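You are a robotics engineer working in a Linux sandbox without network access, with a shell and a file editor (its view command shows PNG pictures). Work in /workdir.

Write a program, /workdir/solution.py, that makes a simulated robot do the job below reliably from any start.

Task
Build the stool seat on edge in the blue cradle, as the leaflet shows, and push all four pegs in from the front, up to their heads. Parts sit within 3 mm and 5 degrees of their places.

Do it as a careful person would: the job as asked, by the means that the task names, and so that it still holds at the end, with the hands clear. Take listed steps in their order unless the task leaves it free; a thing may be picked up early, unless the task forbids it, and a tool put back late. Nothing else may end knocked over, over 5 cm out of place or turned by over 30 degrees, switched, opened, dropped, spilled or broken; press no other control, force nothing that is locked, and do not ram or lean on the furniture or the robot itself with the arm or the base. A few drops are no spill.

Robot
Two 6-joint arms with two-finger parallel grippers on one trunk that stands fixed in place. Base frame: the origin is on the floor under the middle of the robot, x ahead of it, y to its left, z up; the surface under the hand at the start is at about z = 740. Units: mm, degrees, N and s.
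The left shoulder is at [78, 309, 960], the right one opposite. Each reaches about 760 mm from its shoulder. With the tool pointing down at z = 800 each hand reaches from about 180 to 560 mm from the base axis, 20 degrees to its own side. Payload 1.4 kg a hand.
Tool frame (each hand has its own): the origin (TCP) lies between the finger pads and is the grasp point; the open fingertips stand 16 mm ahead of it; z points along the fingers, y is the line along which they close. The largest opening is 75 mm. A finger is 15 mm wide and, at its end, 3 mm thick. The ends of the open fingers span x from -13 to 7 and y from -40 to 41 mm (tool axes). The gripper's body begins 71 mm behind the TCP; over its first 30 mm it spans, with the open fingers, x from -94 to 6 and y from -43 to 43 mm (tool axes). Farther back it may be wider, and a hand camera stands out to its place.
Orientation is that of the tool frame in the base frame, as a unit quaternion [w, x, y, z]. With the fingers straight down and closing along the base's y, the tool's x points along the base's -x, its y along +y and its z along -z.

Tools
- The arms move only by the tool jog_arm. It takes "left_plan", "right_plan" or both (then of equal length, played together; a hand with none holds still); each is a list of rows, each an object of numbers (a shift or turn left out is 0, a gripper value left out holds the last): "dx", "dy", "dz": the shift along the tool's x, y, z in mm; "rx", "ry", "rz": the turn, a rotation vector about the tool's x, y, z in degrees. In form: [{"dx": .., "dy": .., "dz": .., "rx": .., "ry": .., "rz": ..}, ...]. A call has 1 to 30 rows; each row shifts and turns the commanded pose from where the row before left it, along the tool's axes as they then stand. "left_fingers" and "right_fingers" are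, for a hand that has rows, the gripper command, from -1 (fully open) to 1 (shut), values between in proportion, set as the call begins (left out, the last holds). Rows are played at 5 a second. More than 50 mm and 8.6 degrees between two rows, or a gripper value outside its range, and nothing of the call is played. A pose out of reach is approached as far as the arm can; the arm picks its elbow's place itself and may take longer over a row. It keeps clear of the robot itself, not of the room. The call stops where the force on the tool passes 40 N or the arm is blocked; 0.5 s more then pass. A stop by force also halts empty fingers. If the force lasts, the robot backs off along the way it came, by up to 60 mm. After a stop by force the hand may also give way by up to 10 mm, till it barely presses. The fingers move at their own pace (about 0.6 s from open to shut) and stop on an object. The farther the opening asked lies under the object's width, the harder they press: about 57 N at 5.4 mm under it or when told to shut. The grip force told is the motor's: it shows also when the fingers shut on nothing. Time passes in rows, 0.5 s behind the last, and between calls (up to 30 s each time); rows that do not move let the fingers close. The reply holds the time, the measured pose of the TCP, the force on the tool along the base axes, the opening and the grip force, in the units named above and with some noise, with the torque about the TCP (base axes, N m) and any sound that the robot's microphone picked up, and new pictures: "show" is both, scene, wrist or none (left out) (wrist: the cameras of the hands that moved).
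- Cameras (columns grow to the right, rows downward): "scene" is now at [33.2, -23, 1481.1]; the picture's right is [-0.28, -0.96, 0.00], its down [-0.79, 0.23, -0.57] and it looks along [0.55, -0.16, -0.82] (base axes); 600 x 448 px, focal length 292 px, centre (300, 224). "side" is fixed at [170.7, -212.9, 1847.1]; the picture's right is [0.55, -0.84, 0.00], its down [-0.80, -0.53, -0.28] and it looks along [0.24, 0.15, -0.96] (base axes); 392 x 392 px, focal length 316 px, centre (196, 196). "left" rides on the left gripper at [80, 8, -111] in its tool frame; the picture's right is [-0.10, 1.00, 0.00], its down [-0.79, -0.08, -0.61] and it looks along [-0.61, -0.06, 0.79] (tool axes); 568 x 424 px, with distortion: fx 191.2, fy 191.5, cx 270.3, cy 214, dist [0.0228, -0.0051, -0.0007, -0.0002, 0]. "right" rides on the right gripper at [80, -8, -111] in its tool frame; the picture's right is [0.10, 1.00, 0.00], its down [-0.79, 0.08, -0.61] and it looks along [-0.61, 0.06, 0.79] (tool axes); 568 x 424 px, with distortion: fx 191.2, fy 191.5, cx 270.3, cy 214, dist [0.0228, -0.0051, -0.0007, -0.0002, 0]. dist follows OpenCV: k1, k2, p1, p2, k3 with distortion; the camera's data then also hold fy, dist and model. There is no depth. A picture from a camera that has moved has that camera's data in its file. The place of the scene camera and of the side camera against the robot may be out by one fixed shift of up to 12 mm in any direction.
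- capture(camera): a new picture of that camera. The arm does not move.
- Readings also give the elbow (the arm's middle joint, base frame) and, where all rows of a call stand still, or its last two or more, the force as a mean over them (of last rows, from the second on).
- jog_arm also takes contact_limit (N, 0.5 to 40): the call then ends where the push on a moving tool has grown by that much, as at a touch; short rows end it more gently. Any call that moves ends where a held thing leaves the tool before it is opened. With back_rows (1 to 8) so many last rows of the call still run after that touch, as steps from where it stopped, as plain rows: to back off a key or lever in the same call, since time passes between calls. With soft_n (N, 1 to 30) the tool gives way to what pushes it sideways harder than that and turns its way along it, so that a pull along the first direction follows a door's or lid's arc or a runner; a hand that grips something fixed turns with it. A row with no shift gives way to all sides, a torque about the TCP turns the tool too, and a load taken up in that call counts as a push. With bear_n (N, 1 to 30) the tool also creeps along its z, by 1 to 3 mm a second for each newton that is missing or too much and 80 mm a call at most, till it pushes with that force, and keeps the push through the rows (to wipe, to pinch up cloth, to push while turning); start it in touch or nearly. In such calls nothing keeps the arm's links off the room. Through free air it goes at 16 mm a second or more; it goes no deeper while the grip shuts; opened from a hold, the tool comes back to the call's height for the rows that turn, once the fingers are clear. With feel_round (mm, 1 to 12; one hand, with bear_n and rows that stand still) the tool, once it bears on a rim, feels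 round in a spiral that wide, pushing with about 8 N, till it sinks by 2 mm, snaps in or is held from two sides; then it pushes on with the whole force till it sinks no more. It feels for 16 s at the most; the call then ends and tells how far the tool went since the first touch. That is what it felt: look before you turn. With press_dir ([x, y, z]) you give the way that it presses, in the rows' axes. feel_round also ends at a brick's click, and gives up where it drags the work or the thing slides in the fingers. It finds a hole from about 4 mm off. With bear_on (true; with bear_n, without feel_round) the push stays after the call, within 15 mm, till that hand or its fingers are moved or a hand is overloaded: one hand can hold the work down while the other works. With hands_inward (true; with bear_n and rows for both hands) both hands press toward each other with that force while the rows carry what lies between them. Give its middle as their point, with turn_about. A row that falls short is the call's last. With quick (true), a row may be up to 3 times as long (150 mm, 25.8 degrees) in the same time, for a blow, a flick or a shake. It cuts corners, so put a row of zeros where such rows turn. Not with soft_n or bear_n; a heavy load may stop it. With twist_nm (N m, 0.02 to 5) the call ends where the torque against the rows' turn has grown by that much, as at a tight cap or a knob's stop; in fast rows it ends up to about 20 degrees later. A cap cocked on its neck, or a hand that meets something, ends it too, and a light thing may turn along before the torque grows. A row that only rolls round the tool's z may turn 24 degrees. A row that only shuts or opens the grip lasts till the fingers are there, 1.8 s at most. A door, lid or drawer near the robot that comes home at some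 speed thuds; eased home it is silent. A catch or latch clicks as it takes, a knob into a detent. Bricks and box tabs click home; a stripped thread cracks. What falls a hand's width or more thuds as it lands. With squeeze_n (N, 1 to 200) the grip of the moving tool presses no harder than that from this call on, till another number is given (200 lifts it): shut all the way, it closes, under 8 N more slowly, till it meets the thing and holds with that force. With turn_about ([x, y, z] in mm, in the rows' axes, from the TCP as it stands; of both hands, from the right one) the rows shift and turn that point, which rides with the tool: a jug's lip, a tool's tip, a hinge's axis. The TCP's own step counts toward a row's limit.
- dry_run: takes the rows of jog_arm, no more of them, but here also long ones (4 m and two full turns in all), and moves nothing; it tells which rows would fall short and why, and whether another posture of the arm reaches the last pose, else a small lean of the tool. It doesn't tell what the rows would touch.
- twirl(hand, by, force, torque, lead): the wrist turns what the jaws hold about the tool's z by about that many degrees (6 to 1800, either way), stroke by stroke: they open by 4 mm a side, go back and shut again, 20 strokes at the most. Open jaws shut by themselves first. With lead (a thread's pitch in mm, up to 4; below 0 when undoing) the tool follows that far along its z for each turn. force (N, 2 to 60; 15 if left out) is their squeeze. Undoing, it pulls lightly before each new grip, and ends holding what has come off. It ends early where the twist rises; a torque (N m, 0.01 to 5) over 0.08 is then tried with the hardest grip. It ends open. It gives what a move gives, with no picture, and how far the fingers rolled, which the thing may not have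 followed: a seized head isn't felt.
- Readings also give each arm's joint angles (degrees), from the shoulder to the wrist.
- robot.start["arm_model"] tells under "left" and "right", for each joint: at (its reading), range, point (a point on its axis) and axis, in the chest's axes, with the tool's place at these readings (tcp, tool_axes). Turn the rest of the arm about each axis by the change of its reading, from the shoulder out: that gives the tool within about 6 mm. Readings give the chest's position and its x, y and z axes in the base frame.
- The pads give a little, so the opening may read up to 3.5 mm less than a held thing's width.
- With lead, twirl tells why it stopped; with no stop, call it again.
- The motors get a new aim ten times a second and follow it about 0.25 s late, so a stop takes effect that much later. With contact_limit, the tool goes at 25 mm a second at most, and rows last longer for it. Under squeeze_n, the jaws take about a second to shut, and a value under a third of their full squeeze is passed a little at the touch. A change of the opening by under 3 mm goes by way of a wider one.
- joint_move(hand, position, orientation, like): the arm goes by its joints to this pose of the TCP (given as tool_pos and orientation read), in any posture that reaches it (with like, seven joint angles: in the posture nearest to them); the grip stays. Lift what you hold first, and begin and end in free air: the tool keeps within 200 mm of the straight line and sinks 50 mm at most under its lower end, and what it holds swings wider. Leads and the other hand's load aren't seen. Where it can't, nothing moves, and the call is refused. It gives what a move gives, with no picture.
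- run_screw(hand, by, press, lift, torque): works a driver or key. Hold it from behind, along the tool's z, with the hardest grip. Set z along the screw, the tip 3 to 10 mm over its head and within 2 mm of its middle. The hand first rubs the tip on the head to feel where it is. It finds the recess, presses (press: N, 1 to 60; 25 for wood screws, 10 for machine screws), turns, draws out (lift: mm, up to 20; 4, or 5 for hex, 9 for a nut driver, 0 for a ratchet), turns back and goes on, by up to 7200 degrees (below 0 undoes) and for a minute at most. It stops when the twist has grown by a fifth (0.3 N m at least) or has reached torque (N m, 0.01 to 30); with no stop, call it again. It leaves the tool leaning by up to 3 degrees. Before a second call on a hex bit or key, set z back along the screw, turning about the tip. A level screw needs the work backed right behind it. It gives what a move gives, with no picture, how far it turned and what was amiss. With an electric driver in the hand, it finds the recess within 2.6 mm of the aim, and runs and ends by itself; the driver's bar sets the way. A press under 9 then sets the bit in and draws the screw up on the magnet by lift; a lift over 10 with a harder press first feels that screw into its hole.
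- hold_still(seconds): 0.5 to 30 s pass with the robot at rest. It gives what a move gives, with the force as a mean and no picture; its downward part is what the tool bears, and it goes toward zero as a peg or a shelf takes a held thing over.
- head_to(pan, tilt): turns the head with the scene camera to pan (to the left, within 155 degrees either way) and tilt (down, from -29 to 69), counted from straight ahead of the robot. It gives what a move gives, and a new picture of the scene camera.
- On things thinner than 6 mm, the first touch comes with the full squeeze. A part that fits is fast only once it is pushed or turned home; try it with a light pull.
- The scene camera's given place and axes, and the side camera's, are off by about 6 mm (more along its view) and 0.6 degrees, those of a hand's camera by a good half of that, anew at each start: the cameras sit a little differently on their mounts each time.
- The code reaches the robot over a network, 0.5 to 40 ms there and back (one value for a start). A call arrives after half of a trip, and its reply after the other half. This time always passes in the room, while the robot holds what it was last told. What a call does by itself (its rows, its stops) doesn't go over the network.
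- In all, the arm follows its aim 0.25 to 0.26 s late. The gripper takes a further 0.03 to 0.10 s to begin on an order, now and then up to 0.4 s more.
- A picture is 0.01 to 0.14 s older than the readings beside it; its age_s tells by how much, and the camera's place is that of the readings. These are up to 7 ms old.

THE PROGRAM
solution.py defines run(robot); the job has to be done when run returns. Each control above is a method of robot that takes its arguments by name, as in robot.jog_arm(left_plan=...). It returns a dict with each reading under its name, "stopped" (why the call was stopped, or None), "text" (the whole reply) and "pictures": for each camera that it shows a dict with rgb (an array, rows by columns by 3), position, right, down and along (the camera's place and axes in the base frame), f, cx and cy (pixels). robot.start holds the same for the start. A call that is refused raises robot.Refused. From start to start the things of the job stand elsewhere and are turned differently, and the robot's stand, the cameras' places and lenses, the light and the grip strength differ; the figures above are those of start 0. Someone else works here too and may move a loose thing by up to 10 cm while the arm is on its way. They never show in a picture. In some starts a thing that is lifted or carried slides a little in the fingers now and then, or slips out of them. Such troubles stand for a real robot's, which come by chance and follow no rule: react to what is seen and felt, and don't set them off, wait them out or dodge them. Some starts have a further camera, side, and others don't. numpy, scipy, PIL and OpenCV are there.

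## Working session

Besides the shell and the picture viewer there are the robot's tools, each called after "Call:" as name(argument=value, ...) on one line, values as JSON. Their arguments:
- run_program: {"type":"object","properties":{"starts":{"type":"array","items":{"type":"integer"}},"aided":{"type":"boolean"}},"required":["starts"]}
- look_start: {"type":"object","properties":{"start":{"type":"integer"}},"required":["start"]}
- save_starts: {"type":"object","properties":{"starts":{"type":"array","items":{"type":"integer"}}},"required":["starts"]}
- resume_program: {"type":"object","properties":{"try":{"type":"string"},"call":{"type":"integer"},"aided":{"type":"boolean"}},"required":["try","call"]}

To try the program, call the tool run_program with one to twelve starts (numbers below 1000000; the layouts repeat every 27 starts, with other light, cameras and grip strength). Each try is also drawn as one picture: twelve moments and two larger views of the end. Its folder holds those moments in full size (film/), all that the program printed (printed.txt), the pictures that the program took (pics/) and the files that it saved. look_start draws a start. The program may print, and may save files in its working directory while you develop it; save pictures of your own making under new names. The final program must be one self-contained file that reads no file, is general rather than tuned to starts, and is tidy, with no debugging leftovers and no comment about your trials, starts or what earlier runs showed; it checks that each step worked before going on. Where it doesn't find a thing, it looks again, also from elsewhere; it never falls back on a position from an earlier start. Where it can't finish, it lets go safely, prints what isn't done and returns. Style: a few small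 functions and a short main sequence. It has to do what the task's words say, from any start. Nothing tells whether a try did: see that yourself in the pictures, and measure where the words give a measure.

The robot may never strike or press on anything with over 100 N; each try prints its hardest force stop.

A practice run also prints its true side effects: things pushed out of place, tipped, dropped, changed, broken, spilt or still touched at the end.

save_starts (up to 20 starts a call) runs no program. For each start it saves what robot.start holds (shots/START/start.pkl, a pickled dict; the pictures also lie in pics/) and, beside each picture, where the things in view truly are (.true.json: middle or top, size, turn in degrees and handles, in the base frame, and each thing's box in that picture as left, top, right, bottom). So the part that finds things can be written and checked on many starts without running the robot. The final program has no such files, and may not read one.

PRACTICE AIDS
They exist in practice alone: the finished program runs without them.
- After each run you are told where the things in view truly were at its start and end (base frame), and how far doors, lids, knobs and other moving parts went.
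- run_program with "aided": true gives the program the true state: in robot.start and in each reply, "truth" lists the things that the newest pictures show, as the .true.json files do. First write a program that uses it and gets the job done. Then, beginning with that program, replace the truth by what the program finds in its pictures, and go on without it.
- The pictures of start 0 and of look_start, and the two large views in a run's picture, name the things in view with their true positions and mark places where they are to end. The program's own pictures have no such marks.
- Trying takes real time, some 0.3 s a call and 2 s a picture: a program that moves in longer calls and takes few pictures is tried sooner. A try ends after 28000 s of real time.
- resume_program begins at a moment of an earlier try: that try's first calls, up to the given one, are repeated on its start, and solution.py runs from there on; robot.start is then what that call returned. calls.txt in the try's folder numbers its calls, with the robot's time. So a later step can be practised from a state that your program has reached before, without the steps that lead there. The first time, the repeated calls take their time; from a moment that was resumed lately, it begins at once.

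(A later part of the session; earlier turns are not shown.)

```bash
cd /workdir; cat src/f_finding.py src/g_grasps.py
```

```text
# ---------------------------------------------------------------- finding things

TABLE = 740
# Each kind of part: what is seen of it at rest, and its pose over the surface.
RESTS = [(SLAT, STORED_SLAT, shift(z=110)), (SLAT, SLAT, shift(z=7) @ turn(y=90)),
         (RAIL, RAIL, shift(z=15)), (RAIL, RAIL, shift(z=12) @ turn(y=90)), (PEG, PEG, shift(z=7))]
# The tint of each thing, and how much that varies with the light.
TINTS = {CRADLE: ((-.1, -.16, -.55), (.16, .16, .6)), RAIL: ((.12, .31, -.22), (.18, .2, .45)),
         SLAT: ((.15, .25, -.38), (.13, .16, .45)), PEG: ((.42, .52, -.55), (.18, .2, .55))}
TINTS[STORED_SLAT] = TINTS[SLAT]


def resemblance(view, shape, pixels, along, weights, inner):
    """How well outlines, lengthwise and crosswise alike, and the tint within them match the picture."""
    way = np.exp(2j * np.angle(along))
    share = .5 + .5 * np.cos(np.angle(way) - np.angle((weights * way).sum(-1, keepdims=True)))
    match = view.frames(pixels) * (view.at(view.grain, pixels) * way.conj()).real
    lengthwise, crosswise = ((w * match).sum(-1) / (w.sum(-1) + 1e-9) for w in (weights * share, weights * (1 - share)))
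    tint, width = TINTS[shape]
    off = (((view.at(view.tint, inner) - tint) / width) ** 2).sum(-1)
    return np.sqrt(lengthwise.clip(0) * (crosswise + .1).clip(0) * (view.frames(inner) / (1 + off ** 3)).mean(-1))


def likeness(bench, view, part):
    """How much the view shows the part where it is thought to be, and how much of it should show."""
    others, inner = bench.standing(part) + bench.loads(), apply(part.T, part.shape.core)
    _, pixels, normals, weights = outline(view, [(part.shape, part.T)], others)
    inner = inner[~hidden(view.T[:3, 3], inner, others + view.blockers)]
    if not len(inner):
        return 0, 1e-3
    score = resemblance(view, part.shape, pixels, normals @ (1j, -1), weights, view.project(inner))
    return score * (len(inner) / len(part.shape.core)) ** .4, weights.sum() + 1e-3


def placed(points, places):
    """The points, laid down at each of some places (x, y, z, turn in radians)."""
    flat = points[..., :2] @ (1, 1j) * np.exp(1j * places[:, 3:]) + places[:, :1] + 1j * places[:, 1:2]
    return np.stack([flat.real, flat.imag, points[..., 2] + places[:, 2:3]], -1)


def guess_places(view, points, steps, levels, count=200000):
    """Places that put one of these level edge points on an edge in the picture."""
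    eye, pixels = view.T[:3, 3], np.argwhere(np.abs(view.grain) > .4)[:, ::-1]
    along = np.exp(.5j * np.angle(view.at(view.grain, pixels)))
    i, k, z = RNG.integers(len(pixels), size=count), RNG.integers(len(points), size=count), RNG.choice(levels, count)
    a, b = ((eye[:2] + ray[:, :2] * ((points[k, 2] + z - eye[2]) / ray[:, 2].clip(None, -1e-3))[:, None]) @ (1, 1j)
            for ray in (view.rays(pixels + step)[i] for step in (0, np.c_[along.real, along.imag])))
    yaw = np.angle((b - a) * RNG.choice(SIDES, count) / (steps[k, :2] @ (1, 1j)))
    flat = a - points[k, :2] @ (1, 1j) * np.exp(1j * yaw)
    return np.c_[flat.real, flat.imag, z, yaw]


def candidates(view, shape, rest, levels, possible):
    """The few poses in which a shape at rest looks most like something in the view."""
    points, steps, faces = apply(rest, shape.points), shape.steps @ rest[:3, :3].T, shape.faces @ inv(rest)

    def rate(places, some):
        eye = placed((view.T[:3, 3] - places[:, :3])[:, None], places * (0, 0, 0, -1))[:, 0]
        facing = (np.einsum('nk,sfk->nsf', eye, faces[some, :, :3]) + faces[some, :, 3] > 0).any(2)
        a, b, inner = (view.project(placed(p, places)) for p in (points[some], (points + steps)[some], apply(rest, shape.core)))
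        return resemblance(view, shape, a, (b - a) @ (1, 1j), facing * norm(b - a, axis=2), inner)

    upper = (np.abs(steps[:, 2]) < .01) & (faces[..., 2] > .5).any(1)
    places = guess_places(view, points[upper], steps[upper], levels)
    places = places[possible(places[:, :3])][:40000]
    for samples, jitter in ((60, 4), (150, 2), (300, 0)):
        some = RNG.choice(len(points), samples)
        scores = np.concatenate([rate(places[i:i + 4000], some) for i in range(0, len(places), 4000)] + [[]])
        places = places[np.argsort(-scores)[:(scores > .1).sum()]]
        places = places[np.sort(np.unique(places // (8, 8, 99, .3), axis=0, return_index=True)[1])][:250]
        places = np.vstack([places, *(places + jitter * RNG.normal(size=places.shape) * (1, 1, 0, 1 / shape.size)
                                      for _ in range(9 * (jitter > 0)))])
    apart = [p for i, p in enumerate(places) if (norm(places[:i, :2] - p[:2], axis=1) > 15).all()]
    return [shift(*p[:3]) @ turn(z=np.degrees(p[3])) @ rest for p in apart[:7]]


def resting(shape):
    """The covariance of the pose of a part that has only been glimpsed at rest."""
    return spread(5, 5, 4, *[1.5 if shape is RAIL else .7] * 2, 1.5 + 120 / shape.size)


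class Sighting(Part):
    """Something that might be a loose part of some kind."""

    def __init__(self, kind, shape, T):
        super().__init__(shape, T, resting(shape))
        self.kind, self.fitted = kind, {}

    def support(self, bench, views):
        """Its likeness in the views, best and mean alike, and the part as the most telling view shows it."""
        for view in views:
            if view not in self.fitted:
                self.fitted[view] = Part(self.shape, self.T, self.cov + spread(2, .5))
                bench.refit(view, self.fitted[view])
        scores, weights = np.transpose([likeness(bench, view, self.fitted[view]) for view in views])
        return (scores.max() + np.average(scores, weights=weights)) / 2, self.fitted[views[np.argmax(scores * weights)]]


def sightings(bench, view):
    """Whatever in a view might be a loose part."""
    def on_bench(points):
        x, y, z = apply(inv(bench.cradle.T), points).T
        over_cradle = (np.abs(x) < 70) & (np.abs(y) < 140)
        return (x > -200) & (x < np.where(np.abs(y) < 230, 170, 240)) & (np.abs(y) < 560) & ((z > BOARD + 5) == over_cradle)

    found = [Sighting(kind, shape, T) for kind, shape, rest in RESTS
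             if bench.needs(kind) and (kind is not PEG or view.T[2, 3] < TABLE + 550)
             for T in candidates(view, shape, rest, TABLE + np.array([BOARD, BOARD, 20]), on_bench)]
    for sighting in found:
        bench.refit(view, sighting)
    return [sighting for sighting in found if likeness(bench, view, sighting)[0] > .2]


def take_stock(bench, views):
    """Takes those sightings for the loose parts that all views bear out best, and that don't overlap."""
    bench.sockets = [socket for socket in bench.sockets if all(norm((part.T - socket.T)[:3, 3]) > 25 for part in bench.loose)]
    bench.loose, options = [], []
    for view in views:
        view.sightings = sightings(bench, view) if view.sightings is None else view.sightings
        options += view.sightings
    while True:
        taken = bench.bodies([bench.cradle, *bench.built, *bench.loose])
        options = [option for option in options if bench.missing(option.kind) > 0 and not any(
            shape.holds(apply(inv(T) @ option.T, option.shape.core)).any() for shape, T in taken)]
        best = least((-score - .2 * (option.shape is STORED_SLAT), option, part) for option in options
                     for score, part in [option.support(bench, views)] if score > .31)
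        if not best:
            return
        _, option, part = best
        options.remove(option)
        bench.loose.append(Part(option.kind, part.T, part.cov))
        bench.loose[-1].score = -best[0] - .2 * (part.shape is STORED_SLAT)  #dbg
        if option.shape is STORED_SLAT:
            bench.sockets.append(Part(SOCKET, part.T))


# ---------------------------------------------------------------- choosing grasps

STANDBY = 22  # how far before its opening a part is first looked at
AWKWARD = 2.5  # a strain that is worth a hand-over


class Grasp:
    """A pose T of the tool in a part's axes, the width it holds, how little it is liked and its opening before."""

    def __init__(self, T, width, cost, gape=None):
        self.T, self.width, self.cost, self.gape = T, width, cost, gape or min(OPEN, width + 26)


def leaning(back, up, lean):
    """The tool at a point of the x-z plane, closing along y, its fingers leaning from down toward +x."""
    return shift(-back, 0, up) @ turn(y=180 - lean)


GRASPS = {
    RAIL: [Grasp(side @ leaning(back, 21 - width / 2 - max(lean - 40, 0) / 10 if width > 24 else 5 - max(lean - 40, 0) / 10, lean), width,
                 abs(lean - 20) / 30 + abs(back - 5) / 30 + (width > 24))
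           for side, width in ((turn(z=90), 24), (turn(y=90) @ turn(z=90), 30))
           for lean in (-20, 0, 20, 35, 48, 60, 70) for back in (-55, -20, 0, 20, 55)],
    SLAT: [Grasp(leaning(back, up - 109, lean), 54, abs(lean - 68) / 10 + abs(up - 86) / 20 + abs(back - 4) / 5)
           for lean, up in ((68, 86), (63, 84), (68, 96), (74, 98)) for back in (4, 8, 12.5)],
    PEG: [Grasp(T, 14, cost + (48 - gape) / 10, gape) for gape in (48, 35, 25) for T, cost in
          [(leaning(20.5, up, lean), abs(lean - 45) / 8) for lean, up in ((45, 12), (38, 12.5), (52, 11))]
          + [(shift(x=-11.5) @ turn(z=heading) @ leaning(lean / 3.5, 12, lean), 4)
             for heading, lean in ((0, 0), (0, 20), (180, 0), (180, 25), (180, 45))]],
}


def way_in(part_T, grasp, shape):
    """The direction in which the open hand comes up to a part."""
    if shape is SLAT and abs(part_T[2, 2]) > .7:
        return (part_T @ grasp.T)[:3, 2]
    return -UP


def strain(room, T, offsets, width):
    """How awkward the tool's pose T is, together with these shifts of it; infinite where it can't be."""
    q, worst = None, 0
    for offset in [np.zeros(3), *offsets]:
        q = room.arm.reach(shift(*offset) @ T, q)
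        gap = -1 if q is None else room.clearance(q, width, load=False)
        if gap < 0:
            return np.inf
        worst = max(worst, max(0, 25 - room.arm.leeway(q)) / 10 + max(0, 55 - q[2], q[2] - 140) / 10 + max(0, 3 - gap) / 3)
    return worst


def least(options):
    """The cheapest of some (cost, ...) options, or None if all are impossible."""
    best = min(options, key=lambda option: option[0], default=None)
    return best if best and best[0] < np.inf else None


def stand_off(room, T, way, back, width):
    """A free pose about so far before T along the way; where the wrist is cramped, one that is higher and steeper."""
    poses = [shift(*back * (raised * UP - share * way)) @ T @ turn(y=raised * back / 3)
             for share, raised in ((1, 0), (.7, 0), (.7, .5), (.5, 0), (.5, .5))]
    best = least((strain(room, P, [], width) + number / 2, P) for number, P in enumerate(poses))


def picks(bench, part, arm, grasps):
    """For each grasp that can pick the part up: its strain and the fitting one of the part's like poses."""
    foot = apply(inv(bench.cradle.T) @ part.T, part.shape.points)[:, 2].min()
    room = Room(bench, arm, floor=min(BOARD, foot), alone=True)

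    def effort(T, grasp):
        way = way_in(T, grasp, part.shape)
        cost = strain(room, T @ grasp.T, (-12 * way, 45 * UP), grasp.gape)
        return np.inf if cost < np.inf and stand_off(room, T @ grasp.T, way, 90, grasp.gape) is None else cost

    found = {grasp: least((effort(T, grasp), T) for T in part.T @ SYMMETRIES[part.shape] if (T @ grasp.T)[2, 2] < -.15)
             for grasp in grasps}
    return {grasp: best for grasp, best in found.items() if best}


def placings(bench, joint, arm, grasps, slack=0):
    """For each grasp that can put a part into the joint: its strain and the part's like pose there."""
    seat = bench.seat(joint)
    room = Room(bench, arm, more=[(joint.shape, seat)], floor=0, alone=True, slack=slack)
    back = -(joint.depth + STANDBY + 3 - slack) * bench.way(joint)
    found = {grasp: least((strain(room, seat @ S @ grasp.T, [back], grasp.width + 6), S)
                          for S in SYMMETRIES[joint.shape] if (seat @ S @ grasp.T)[2, 2] < -.15) for grasp in grasps}
    return {grasp: best for grasp, best in found.items() if best}


def costs(found):
    return {grasp: cost + grasp.cost for grasp, (cost, _) in found.items()}


def meeting(bench, shape, giver, gives, takes):
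    """The best (cost, giver's grasp, taker's grasp, the part's pose, its like pose) for a hand-over."""
    options, taker = [], bench.other(giver)
    rooms = [Room(bench, arm, alone=True) for arm in (giver, taker)]
    pairs = [(gives[give] + takes[take], give, take, S) for give in gives for take in takes for S in SYMMETRIES[shape]
             if hands_apart(giver, give.T, give.gape, taker, S @ take.T, take.gape)]
    for cost, give, take, S in sorted(pairs, key=lambda pair: pair[0])[:12]:
        for _ in range(40):
            pointing = turn(z=RNG.uniform(10, 70) * np.sign(-giver.pivots[0, 1])) @ turn(y=RNG.uniform(100, 170))
            T = shift(*RNG.uniform((330, -90, 960), (430, 90, 1100))) @ pointing @ turn(z=RNG.uniform(-120, 120)) @ inv(give.T)
            total = cost + strain(rooms[1], T @ S @ take.T, [-60 * (T @ S @ take.T)[:3, 2]], take.gape)
            if total < np.inf:
                options.append((total + strain(rooms[0], T @ give.T, [-50 * (T @ give.T)[:3, 2]], give.gape), give, take, T, S))
    return least(options)


def hands_apart(a, A, width_a, b, B, width_b):
    """Whether two hands at these poses keep clear of each other."""
    one, two = a.hand_balls(width_a, A)[:, None], b.hand_balls(width_b, B)
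    return (norm(one[..., :3] - two[:, :3], axis=2) - one[..., 3] - two[:, 3]).min() > 12


def vantage(bench, room, points, sight, distance):
    """A tool pose from which the hand's camera has the points in plain view, about along the sight line."""
    arm, spot, options = room.arm, np.mean(points, 0), []
    heading = np.degrees(np.arctan2(*(spot - arm.pivots[0])[1::-1]))
    for _ in range(1500):
        R = turn(z=heading + RNG.normal() * 30) @ leaning(0, 0, RNG.uniform(-10, 100)) @ turn(z=RNG.normal() * 25)
        x, y, far = RNG.normal() * .3, RNG.uniform(-.7, -.1), RNG.uniform(1, 2)
        ray = (R @ arm.mount)[:3, :3] @ (x, y, 1) / norm((x, y, 1))
        T = shift(*spot - far * distance * ray - (R @ arm.mount)[:3, 3]) @ R
        options.append((4 * norm(ray - sight / norm(sight)) + 3 * (far - 1) + 1.5 * np.hypot(x, y + .35), T))
    other = bench.other(arm)
    blockers, best = bench.standing() + hand_bodies(other.T, other.width), (np.inf, None)
    for cost, T in sorted(options, key=lambda option: option[0]):
        if cost > best[0]:
            break
        q, camera = arm.reach(T), T @ arm.mount
        if q is not None and room.clearance(q, OPEN) > 20:
            x, y, z = apply(inv(camera), points).T
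            lost = (np.abs(x) > 1.25 * z) | (np.abs(y) > z) | hidden(camera[:3, 3], points, blockers + hand_bodies(T, OPEN))
            best = least([best, (cost + strain(room, T, [], OPEN) + 6 * lost.mean(), T)]) or best
    return best[1]
```

```bash
cd /workdir; cat src/h_steps.py; cat dev/dbg.py; cat tmp/sv2.py; tail -5 tmp/sv_a.txt tmp/sv_b.txt
```

```text
# ---------------------------------------------------------------- looking round

PARKED = np.array([-38, 4, 96, 78, 90, -30])


def park(bench, arm):
    """Folds an arm back beside the bench, where it is in the way of neither the other nor the head's sight."""
    if np.abs(arm.q - PARKED).max() > 12:
        arm.follow(Room(bench, arm).route(PARKED) if bench.cradle else np.linspace(arm.q, PARKED, 12)[1:])


def fit_mount(arm, picture):
    """Corrects the camera's place on the hand by where it sees the fingers."""
    view = View(picture)
    view.T = arm.mount
    fingers = Shape([], [((FINGER_OUTLINE + (0, arm.width / 2, 0)) * (1, s, 1), (1, 0, 0)) for s in SIDES], 1.5)
    fit = Fit(view, [(fingers, EYE)], arm.mount, spread(4, .3), guesses=400)
    if fit.quality > .55:
        arm.mount = inv(fit.move) @ arm.mount


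def find_cradle(bench, view):
    """The pose in which a view shows the cradle, its front toward the robot; or None."""
    poses = candidates(view, CRADLE, EYE, [TABLE], lambda points: norm(points[:, :2], axis=1) < 900)[:3]
    poses = [T @ turn(z=180 * (T[:2, 0] @ T[:2, 3] < 0)) for T in poses] + ([bench.cradle.T] * 2 if bench.cradle else [])
    fits = [(Fit(view, [(CRADLE, T), *((joint.shape, T @ joint.T) for joint in bench.built)], T,
                 spread(6, 6, 8, .5, .5, 1.5)), T) for T in poses]
    log('cradle', [round(fit.quality, 2) for fit, T in fits])  #dbg
    best = least((-fit.quality, fit.move @ T) for fit, T in fits if fit.quality > (.55 if bench.cradle else .62))


def overview(bench):
    """Turns the head till it sees the cradle. Gives that view, set right by the cradle."""
    pan, tilt = bench.robot.start['head pan, tilt']
    for aside, lower in ((0, 0), (-20, 5), (20, -5), (-60, 0), (60, 0)):
        view = View(bench.robot.head_to(pan=pan + aside, tilt=min(tilt + lower, 68))['pictures']['scene'])
        view.blockers = bench.hands()
        seen = find_cradle(bench, view)
        if seen is not None:
            x, y, _, _, _, yaw = untwist(seen)
            T = shift(x, y, TABLE) @ turn(z=yaw)
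            if not bench.cradle or norm(untwist(inv(bench.cradle.T) @ T) * (1, 1, 1, 0, 0, 5)) > 30:
                bench.cradle = Part(CRADLE, T)
            view.T = bench.cradle.T @ inv(seen) @ view.T
            return view
    raise Setback('the cradle is not to be seen')


def study_cradle(bench, arm):
    """Calibrates an arm by looking at the cradle from several sides."""
    for height, lean, heading, roll in ((210, 25, 1, 0), (130, 45, .3, 25), (150, 30, .8, -40), (100, 55, .7, 0)):
        towards = bench.cradle.T[:2, 3] - arm.pivots[0, :2]
        facing = shift(*bench.cradle.T[:3, 3]) @ turn(z=heading * np.degrees(np.arctan2(towards[1], towards[0])))
        T = next((T for back in (50, 90, 20, 130, 170, 210) for T in [facing @ leaning(back, height, lean) @ turn(z=roll)]
                  if strain(Room(bench, arm, floor=60), T, [], OPEN) < 2), None)
        if T is not None:
            travel(bench, arm, T)
            bench.view(arm)
    if not arm.errors.any():
        raise Setback(f'the {arm.name} camera does not find the cradle')


def look_at(bench, room, points, sight, distance):
    """Takes a hand's camera to where it sees the points, if there is such a place in its room."""
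    arm = room.arm
    if arm.width < OPEN - 5:
        arm.fingers(OPEN)
    for _ in range(2):
        T = vantage(bench, room, points, sight, distance)
        with contextlib.suppress(Setback):
            if T is not None:
                travel(bench, arm, T)
                return True
    return False


def survey(bench):
    """Finds the loose parts anew: with the head, then with the hands' cameras, from further sides if need be."""
    for arm in bench.arms:
        park(bench, arm)
    views = [overview(bench)]
    take_stock(bench, views)
    for number, (arm, y) in enumerate(zip(bench.arms * 3, (230, -310, 100, -150, 380, -420))):
        if number > (1 if bench.setbacks < 2 else 3) and not any(map(bench.missing, SYMMETRIES)):
            break
        park(bench, bench.other(arm))
        if not arm.errors.any():
            study_cradle(bench, arm)
        points = apply(bench.cradle.T, [(x, y + aside, 25) for x in (-120, 0, 120) for aside in (-100, -30, 30, 100)])
        sight = bench.cradle.T[:3, :3] @ (.35, RNG.normal() * .15 * (number > 1) + .2 * (number == 0), -1)
        floor = BOARD + 210 * (bench.missing(SLAT) > 0)  # a slat that is not found yet may stand anywhere
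        if look_at(bench, Room(bench, arm, floor=floor), points, sight, 320):
            views.append(bench.view(arm))
        if number:
            take_stock(bench, views)
    bench.surveyed = True
    print('survey', len(views), *sorted(f"{'rsp'[[RAIL, SLAT, PEG].index(p.shape)]}{p.score:.2f}" for p in bench.loose))  #dbg


# ---------------------------------------------------------------- picking, handing over, laying down

def sight(bench, arm, part, wary=False):
    """Looks at a part that is to be picked; if wary, its edges alone don't prove that it is there."""
    view = bench.view(arm)
    found = bench.refit(view, part) and not (wary and likeness(bench, view, part)[0] < .12)
    log('sight', found, round(likeness(bench, view, part)[0], 2), part.T[:3, 3], np.sqrt(np.diag(part.cov)))  #dbg
    if not found:
        raise Setback('the part is not where it was')


def close_on(bench, arm, part, grasp, way, halts):
    """Brings the open hand round a part, guided by its camera at halts so far before it, and shuts it."""
    arm.fingers(grasp.gape)
    part.cov = part.cov + resting(part.shape) * np.diag((1, 1, .1, .3, .3, 1))
    for back in halts:
        T = stand_off(Room(bench, arm), part.T @ grasp.T, way, back, arm.width)
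        if T is None:
            raise Setback('the part cannot be reached')
        travel(bench, arm, T)
        sight(bench, arm, part, wary=back > 50 and part.shape is not PEG)
    arm.way_out = -55 * way
    for _ in range(3):
        arm.settle(part.T @ grasp.T, way)
        sight(bench, arm, part)
        miss = untwist(inv(part.T @ grasp.T) @ arm.T)
        log('miss', miss.round(1))  #dbg
        if norm(miss[:3] * (1, .6, 1)) < 2.7 and norm(miss[3:]) < 2:
            break
    arm.fingers(0)
    if not -5 < arm.width - grasp.width < 2.5:
        raise Setback(f'the fingers closed to {arm.width:.0f} mm, not on the part')
    arm.held, arm.grip, arm.grip_cov = part, between_pads(inv(arm.T) @ part.T), spread(1.5, .6, 1.5, 2.5, 1, 1)


def between_pads(grip):
    """A part's pose in the tool's axes once the pads have centred and squared it."""
    normal = grip[:3, np.argmax(np.abs(grip[1, :3]))]
    grip = turn(*np.degrees(np.cross(normal * np.sign(normal[1]), (0, 1, 0)))) @ grip
    return shift(y=-grip[1, 3]) @ grip


def track_load(bench, arm, view, doubt=0):
    """Corrects the pose of the part in a hand by a view, and tells whether it shows; it may have slid in the fingers.

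    The other hand's camera is in doubt about this arm: that share of the correction is laid on the work instead.
    """
    down = np.r_[arm.T[2, :3] * (1, 0, 1), 0, 0, 0] * min(12, arm.held.shape.size / 6)
    covs = arm.grip_cov + [spread(.4, .2, .4, .4, .7, .3), spread(3, 1, 3, 1.5, 7, 1.5) + np.outer(down, down)]
    fits = [PartFit(view, arm.held.shape, arm.T @ arm.grip, arm.T, cov + doubt, bench.standing(), 400) for cov in covs]
    slid = int(fits[1].weight > .7 * fits[0].weight and fits[1].quality > fits[0].quality + .06)
    fit, cov = fits[slid], covs[slid]
    note(view, 'SLID' if slid else 'held', fit, [(arm.held.shape, fit.raw)], bench.standing())  #dbg
    if fit.found:
        gain = cov @ inv(cov + doubt)
        arm.grip, arm.grip_cov = twist(gain @ fit.twist) @ arm.grip, cov - gain @ (cov + doubt - fit.cov) @ gain.T
        bench.sway = arm.T @ arm.grip @ inv(fit.T) @ bench.sway
    return fit.found


def pick(bench, arm, part, grasp, T):
    """Picks a part up; T is the one of its like poses that the grasp is meant for."""
    park(bench, bench.other(arm))
    part.T = T
    close_on(bench, arm, part, grasp, way_in(T, grasp, part.shape), (90, 40))
    bench.loose.remove(part)
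    arm.way_out = 45 * UP
    arm.leave()
    track_load(bench, arm, bench.view(arm))
    log('picked', untwist(arm.grip @ grasp.T).round(1))  #dbg


def let_go(arm, way_out):
    arm.relax()
    width, arm.held, arm.way_out = arm.width + (11 if arm.held.shape is SLAT else 18), None, way_out
    arm.fingers(width)
    arm.leave()


def hand_over(bench, giver, take, T, like):
    """Holds the part out at T; the other hand takes it, and the first one lets go."""
    part, taker = giver.held, bench.other(giver)
    park(bench, taker)
    travel(bench, giver, T @ inv(giver.grip))
    track_load(bench, giver, bench.view(giver))
    part.T, part.cov, giver.held = giver.T @ giver.grip @ like, spread(3, 1.5), None
    bench.loose.append(part)
    try:
        close_on(bench, taker, part, take, (part.T @ take.T)[:3, 2], [45])
    finally:
        bench.loose.remove(part)
        giver.held = part
    taker.way_out = None
    giver.relax()
    giver.held, giver.way_out = None, -50 * giver.T[:3, 2]
    giver.fingers(giver.width + 30)
    giver.leave()
    track_load(bench, taker, bench.view(taker))
    log('taken', untwist(taker.grip @ take.T).round(1))  #dbg
    park(bench, giver)


def lay_down(bench, arm, fitting):
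    """Lays the held part on the bench, if possible so that it can be picked up in one of the fitting grasps."""
    part, room, options = arm.held, Room(bench, arm, floor=0, alone=True, slack=4), []
    things = Room(bench, arm, floor=-50)
    rests = [rest for _, shape, rest in RESTS if shape is part.shape]
    for attempt in range(4000):
        drop = max(0, attempt / 40 - 50)  # for a grasp that keeps the part from being set right down
        place = shift(*RNG.uniform((-150, -330), (60, 330))) @ turn(z=RNG.uniform(0, 360)) @ rests[RNG.integers(len(rests))]
        x, y, _ = apply(place, part.shape.points).T
        bare = np.abs(y).max() < 135
        T = bench.cradle.T @ shift(z=drop + (1 if bare else BOARD)) @ place
        if x.min() < -175 or things.gap(with_radius(apply(T, part.shape.points[::5]), 0)) < 20:
            continue
        best = least((strain(room, T @ S @ inv(arm.grip), [45 * UP], arm.width + 12), T @ S)
                     for S in SYMMETRIES[part.shape] if (T @ S @ inv(arm.grip))[2, 2] < -.3)
        if best:
            again = [cost + fitting[hand][grasp] for hand in bench.arms
                     for grasp, (cost, _) in picks(bench, Part(part.shape, T), hand, fitting[hand]).items()]
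            options.append((best[0] + drop + 3 * (not bare) + min([20, *again]), best[1]))
        if len(options) > 40:
            break
    if not options:
        raise Setback('there is no room to lay the part down')
    T = least(options)[1]
    log('lay', least(options)[0], untwist(inv(bench.cradle.T) @ T))  #dbg
    park(bench, bench.other(arm))
    travel(bench, arm, shift(z=35) @ T @ inv(arm.grip))
    track_load(bench, arm, bench.view(arm))
    arm.way_out = 45 * UP
    arm.settle(T @ inv(arm.grip), -UP)
    part.T, part.cov = T, resting(part.shape)
    bench.loose.append(part)
    let_go(arm, 55 * UP)


def takings(shape, giver, taker, fitting):
    """The grasps in which to take a part over: those that fit the joint, or else such that it can be handed back."""
    if shape is PEG:
        return {}
    return fitting[taker] or {grasp: grasp.cost + 3 for grasp in GRASPS[shape] if any(
        hands_apart(taker, grasp.T, grasp.gape, giver, S @ last.T, last.gape) for last in fitting[giver] for S in SYMMETRIES[shape])}


def best_pick(bench, shape, fitting):
    """The arm, part, grasp and like pose to pick with: straight for the joint, else for a hand-over, else anyhow."""
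    found = {(arm, part): picks(bench, part, arm, GRASPS[shape]) for arm in bench.arms for part in bench.loose if part.shape is shape}
    best = least((cost + fitting[arm][grasp], arm, part, grasp) for (arm, part), some in found.items()
                 for grasp, (cost, _) in some.items() if grasp in fitting[arm])
    if not best or best[0] > AWKWARD + 2:
        plans = {(arm, part): meeting(bench, shape, arm, costs(some), takings(shape, arm, bench.other(arm), fitting))
                 for (arm, part), some in found.items()}
        best = least([(plan[0], *key, plan[1]) for key, plan in plans.items() if plan] + [best or (np.inf,)])
    best = best or least((cost, *key, grasp) for key, some in found.items() for grasp, cost in costs(some).items())
    if not best:
        raise Setback('no such part is within reach')
    log('pick', round(best[0], 1), best[1].name, best[2].T[:3, 3], untwist(best[3].T))  #dbg
    return *best[1:], found[best[1:3]][best[3]][1]


def fetch(bench, joint):
    """Gets a part into a hand so that it can be put into the joint. Gives that arm."""
    shape = joint.shape
    fitting = {arm: costs(placings(bench, joint, arm, GRASPS[shape])) for arm in bench.arms}
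    for _ in range(5):
        if not bench.loads():
            if not bench.surveyed:
                survey(bench)
            pick(bench, *best_pick(bench, shape, fitting))
        arm = next(arm for arm in bench.arms if arm.held)
        held = Grasp(inv(arm.grip), arm.width, 0)
        placing = placings(bench, joint, arm, [held], slack=4)
        effort, like = placing.get(held, (np.inf, None))
        plan = effort > AWKWARD and meeting(bench, shape, arm, {held: 0}, takings(shape, arm, bench.other(arm), fitting))
        log('effort', round(effort, 1), plan and round(plan[0], 1))  #dbg
        if placing and not (plan and plan[0] < effort + 1):
            arm.grip = arm.grip @ inv(like)
            return arm
        if plan:
            hand_over(bench, arm, *plan[2:])
        else:
            lay_down(bench, arm, fitting)
    raise Setback('the part could not be got into a fitting grasp')
import sys,pickle,os,time,atexit,traceback
np.set_printoptions(suppress=True,precision=2,linewidth=200)
DBG=dict(n=0,log=[],verbose=True)
def note(view,what,fit,bodies,others):
    if what=='part' and sys._getframe(2).f_code.co_name in('sightings','support'): return
    if not hasattr(view,'im'):
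        DBG['n']+=1;view.n=DBG['n'];view.lines=0
        view.im=(255*cv2.resize(view.image[...,::-1],None,fx=2.5,fy=2.5,interpolation=cv2.INTER_CUBIC).clip(0,1)**.85).astype(np.uint8)
    nm={id(s):n for n,s in dict(RAIL=RAIL,SLAT=SLAT,PEG=PEG,CRADLE=CRADLE,SOCKET=SOCKET,PALM=PALM,F0=FINGERS[0],F1=FINGERS[1]).items()};enc=lambda B:[(nm.get(id(s)),T) for s,T in B]
    a=getattr(view,'arm',None)
    rec=dict(n=view.n,what=what,T=view.T,focal=view.focal,centre=view.centre,dist=view.distortion,bodies=enc(bodies),others=enc(others),blockers=enc(view.blockers),q=fit.quality,w=fit.weight,twist=fit.twist,cov=fit.cov)
    if view.lines==0: rec['jpg']=cv2.imencode('.png',view.raw)[1]
    if a: rec.update(arm=a.name,reading=a.reading,side=a.side,aim=a.aim,mount=a.mount,load=a.held is not None)
    rec['truth']=DBG.get('truth')
    pickle.dump(rec,open('views.pkl','ab'))
    if what=='near': bodies=bodies[:0] or bodies
    col=dict(fixed=(0,255,0),part=(255,0,255),held=(255,0,0)).get(what,(0,0,255))
    for u in outline(view,bodies,others)[1]: cv2.circle(view.im,tuple(np.round(((u+.5)*2.5-.5)*16).astype(int)),12,col,-1,cv2.LINE_AA,4)
    t=f'{what} q{fit.quality:.2f} w{fit.weight:.0f} {fit.twist.round(1)}'
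    cv2.putText(view.im,f'{view.n} '+t,(8,view.im.shape[0]-12-24*view.lines),0,.7,col,2);view.lines+=1
    os.makedirs('ov',exist_ok=True);cv2.imwrite(f'ov/{view.n:03d}.jpg',view.im,[1,90])
    open('fits.txt','a').write(f'{view.n} {t}\n')
def jlog(a,path,run,free):
    e=a.q-path[-1];J=a.chain(a.q)[2]
    pickle.dump(dict(arm=a.name,q=a.q,lead=a.aim-a.reading,side=a.side,run=run,free=free,e=e,n=len(path),last=path[-1]-path[-2] if len(path)>1 else 0*e,load=a.held is not None,J=J,T=a.T,f=a.robot.last[a.name+'_ft_force'],m=a.robot.last[a.name+'_torque']),open('joints.pkl','ab'))
    open('fits.txt','a').write(f'     {a.name[0]} e={e.round(2)} side={a.side.astype(int)} run={run.round(1)} -> {(a.T[:3,:3]@(J@e)[:3]).round(1)}\n')
class Spy:
    def __init__(s,r): s.r=r;s.start=r.start;s.Refused=r.Refused;s.n=0;s.last=r.start
    def __getattr__(s,k):
        f=getattr(s.r,k)
        def g(**a):
            o=f(**a);s.n+=1;s.last=o;DBG['truth']=[(t['name'],t['centre'],t['yaw'],t['tilt']) for t in o.get('truth') or []]
            open('fits.txt','a').write(f'  call {s.n} {k} t={o.get("t")} {o.get("stopped") or ""} {[x for x in o if "sound" in x or "reach" in x or "hear" in x]} w={o.get("left_width")},{o.get("right_width")} {[o[x] for x in o if "sound" in x] or ""}\n')
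            return o
        return g
def log(*a): print(*a,file=open('fits.txt','a'))
def snap(bench):
    r=bench.robot
    for o in [bench]+bench.arms: o.robot=None
    names={id(j):i for i,j in enumerate(JOINTS)};sh={id(s):n for n,s in dict(RAIL=RAIL,SLAT=SLAT,PEG=PEG,CRADLE=CRADLE,SOCKET=SOCKET).items()}
    class P(pickle.Pickler):
        def persistent_id(s,o): return ('J',names[id(o)]) if id(o) in names else ('S',sh[id(o)]) if id(o) in sh else ('C',o.__name__) if o is Bench or o is Arm or o is Part else None
    P(open(f'snap_{r.n}.pkl','wb')).dump(bench)
    for o in [bench]+bench.arms: o.robot=r
    log('SNAP call',r.n)
def unsnap(f,robot):
    class U(pickle.Unpickler):
        def persistent_load(s,k): return JOINTS[k[1]] if k[0]=='J' else globals()[k[1]]
    b=U(open(f,'rb')).load()
    for o in [b]+b.arms: o.robot=robot
    return b
def truth_near(b,j):
    C=b.cradle.T;out=[]
    for n,c,yaw,tilt in DBG.get('truth') or []:
        k=n.split()[-1];l=apply(inv(C),c)
        if any(dict(rail=RAIL,slat=SLAT,peg=PEG).get(k) is x.shape and norm(l-x.T[:3,3])<45 for x in [j]+j.hosts[:1]): out.append(f'{k}{l.round().astype(int)}{tilt}')
    return ' '.join(out)

plain_run=run
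def run(robot): plain_run(Spy(robot))
PATIENCE=6
def short(j): return ''.join(w[0] for w in j.name.split() if w not in('of','the'))
import sys,glob,time,pickle
from tn import raw
from sv import report
import lib
from lib import *
V=sys.argv[1]
if V in 'bc':
    TINTS.update({RAIL:((.17,.36,-.35),(.2,.22,.6)),SLAT:((.17,.28,-.48),(.15,.17,.5)),PEG:((.5,.6,-.95),(.2,.24,.75))})
if V=='c':
    TINTS.update({RAIL:((.16,.35,-.35),(.18,.2,.55)),SLAT:((.16,.26,-.46),(.12,.14,.45)),PEG:((.48,.57,-.93),(.17,.2,.7))})
TINTS[STORED_SLAT]=TINTS[SLAT]
def job(run):
    b,views=raw(run);true=b.loose;b.loose=[];b.sockets=[];out=[run[-2:]]
    if V=='c':
        for v in views:
            d=[]
            for pts,nom in (([(x,y,20.2) for x in(-60,-45,-30) for y in range(-120,121,20)],(-.1,-.15,-.58)),([(x,s*y,z) for s in SIDES for x,y,z in [(19,50,60.1),(19,75,60.1),(19,100,60.1),(-10,127,50.1),(10,127,50.1),(0,127,50.1)]],(.21,.35,-.32))):
                pts=apply(b.cradle.T,pts);pts=pts[~hidden(v.T[:3,3],pts,b.standing()+v.blockers)];px=v.project(pts);px=px[v.frames(px)]
                d+=list(v.at(v.tint,px)-nom)
            if len(d)>3: v.tint=v.tint-np.median(d,0)
    for n in (1,3,5):
        take_stock(b,views[:n])
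        if n>1: out.append(f'\n   {n} '+report(b,true))
    return ' '.join(out)
from multiprocessing import Pool
R=[f.split('/')[-2] for f in sorted(glob.glob('/workdir/runs/*/survey.pkl')) if f.split('/')[-2]>='030']
for r in Pool(2).imap(job,R): print(r,flush=True)tail: option used in invalid context -- 5
```

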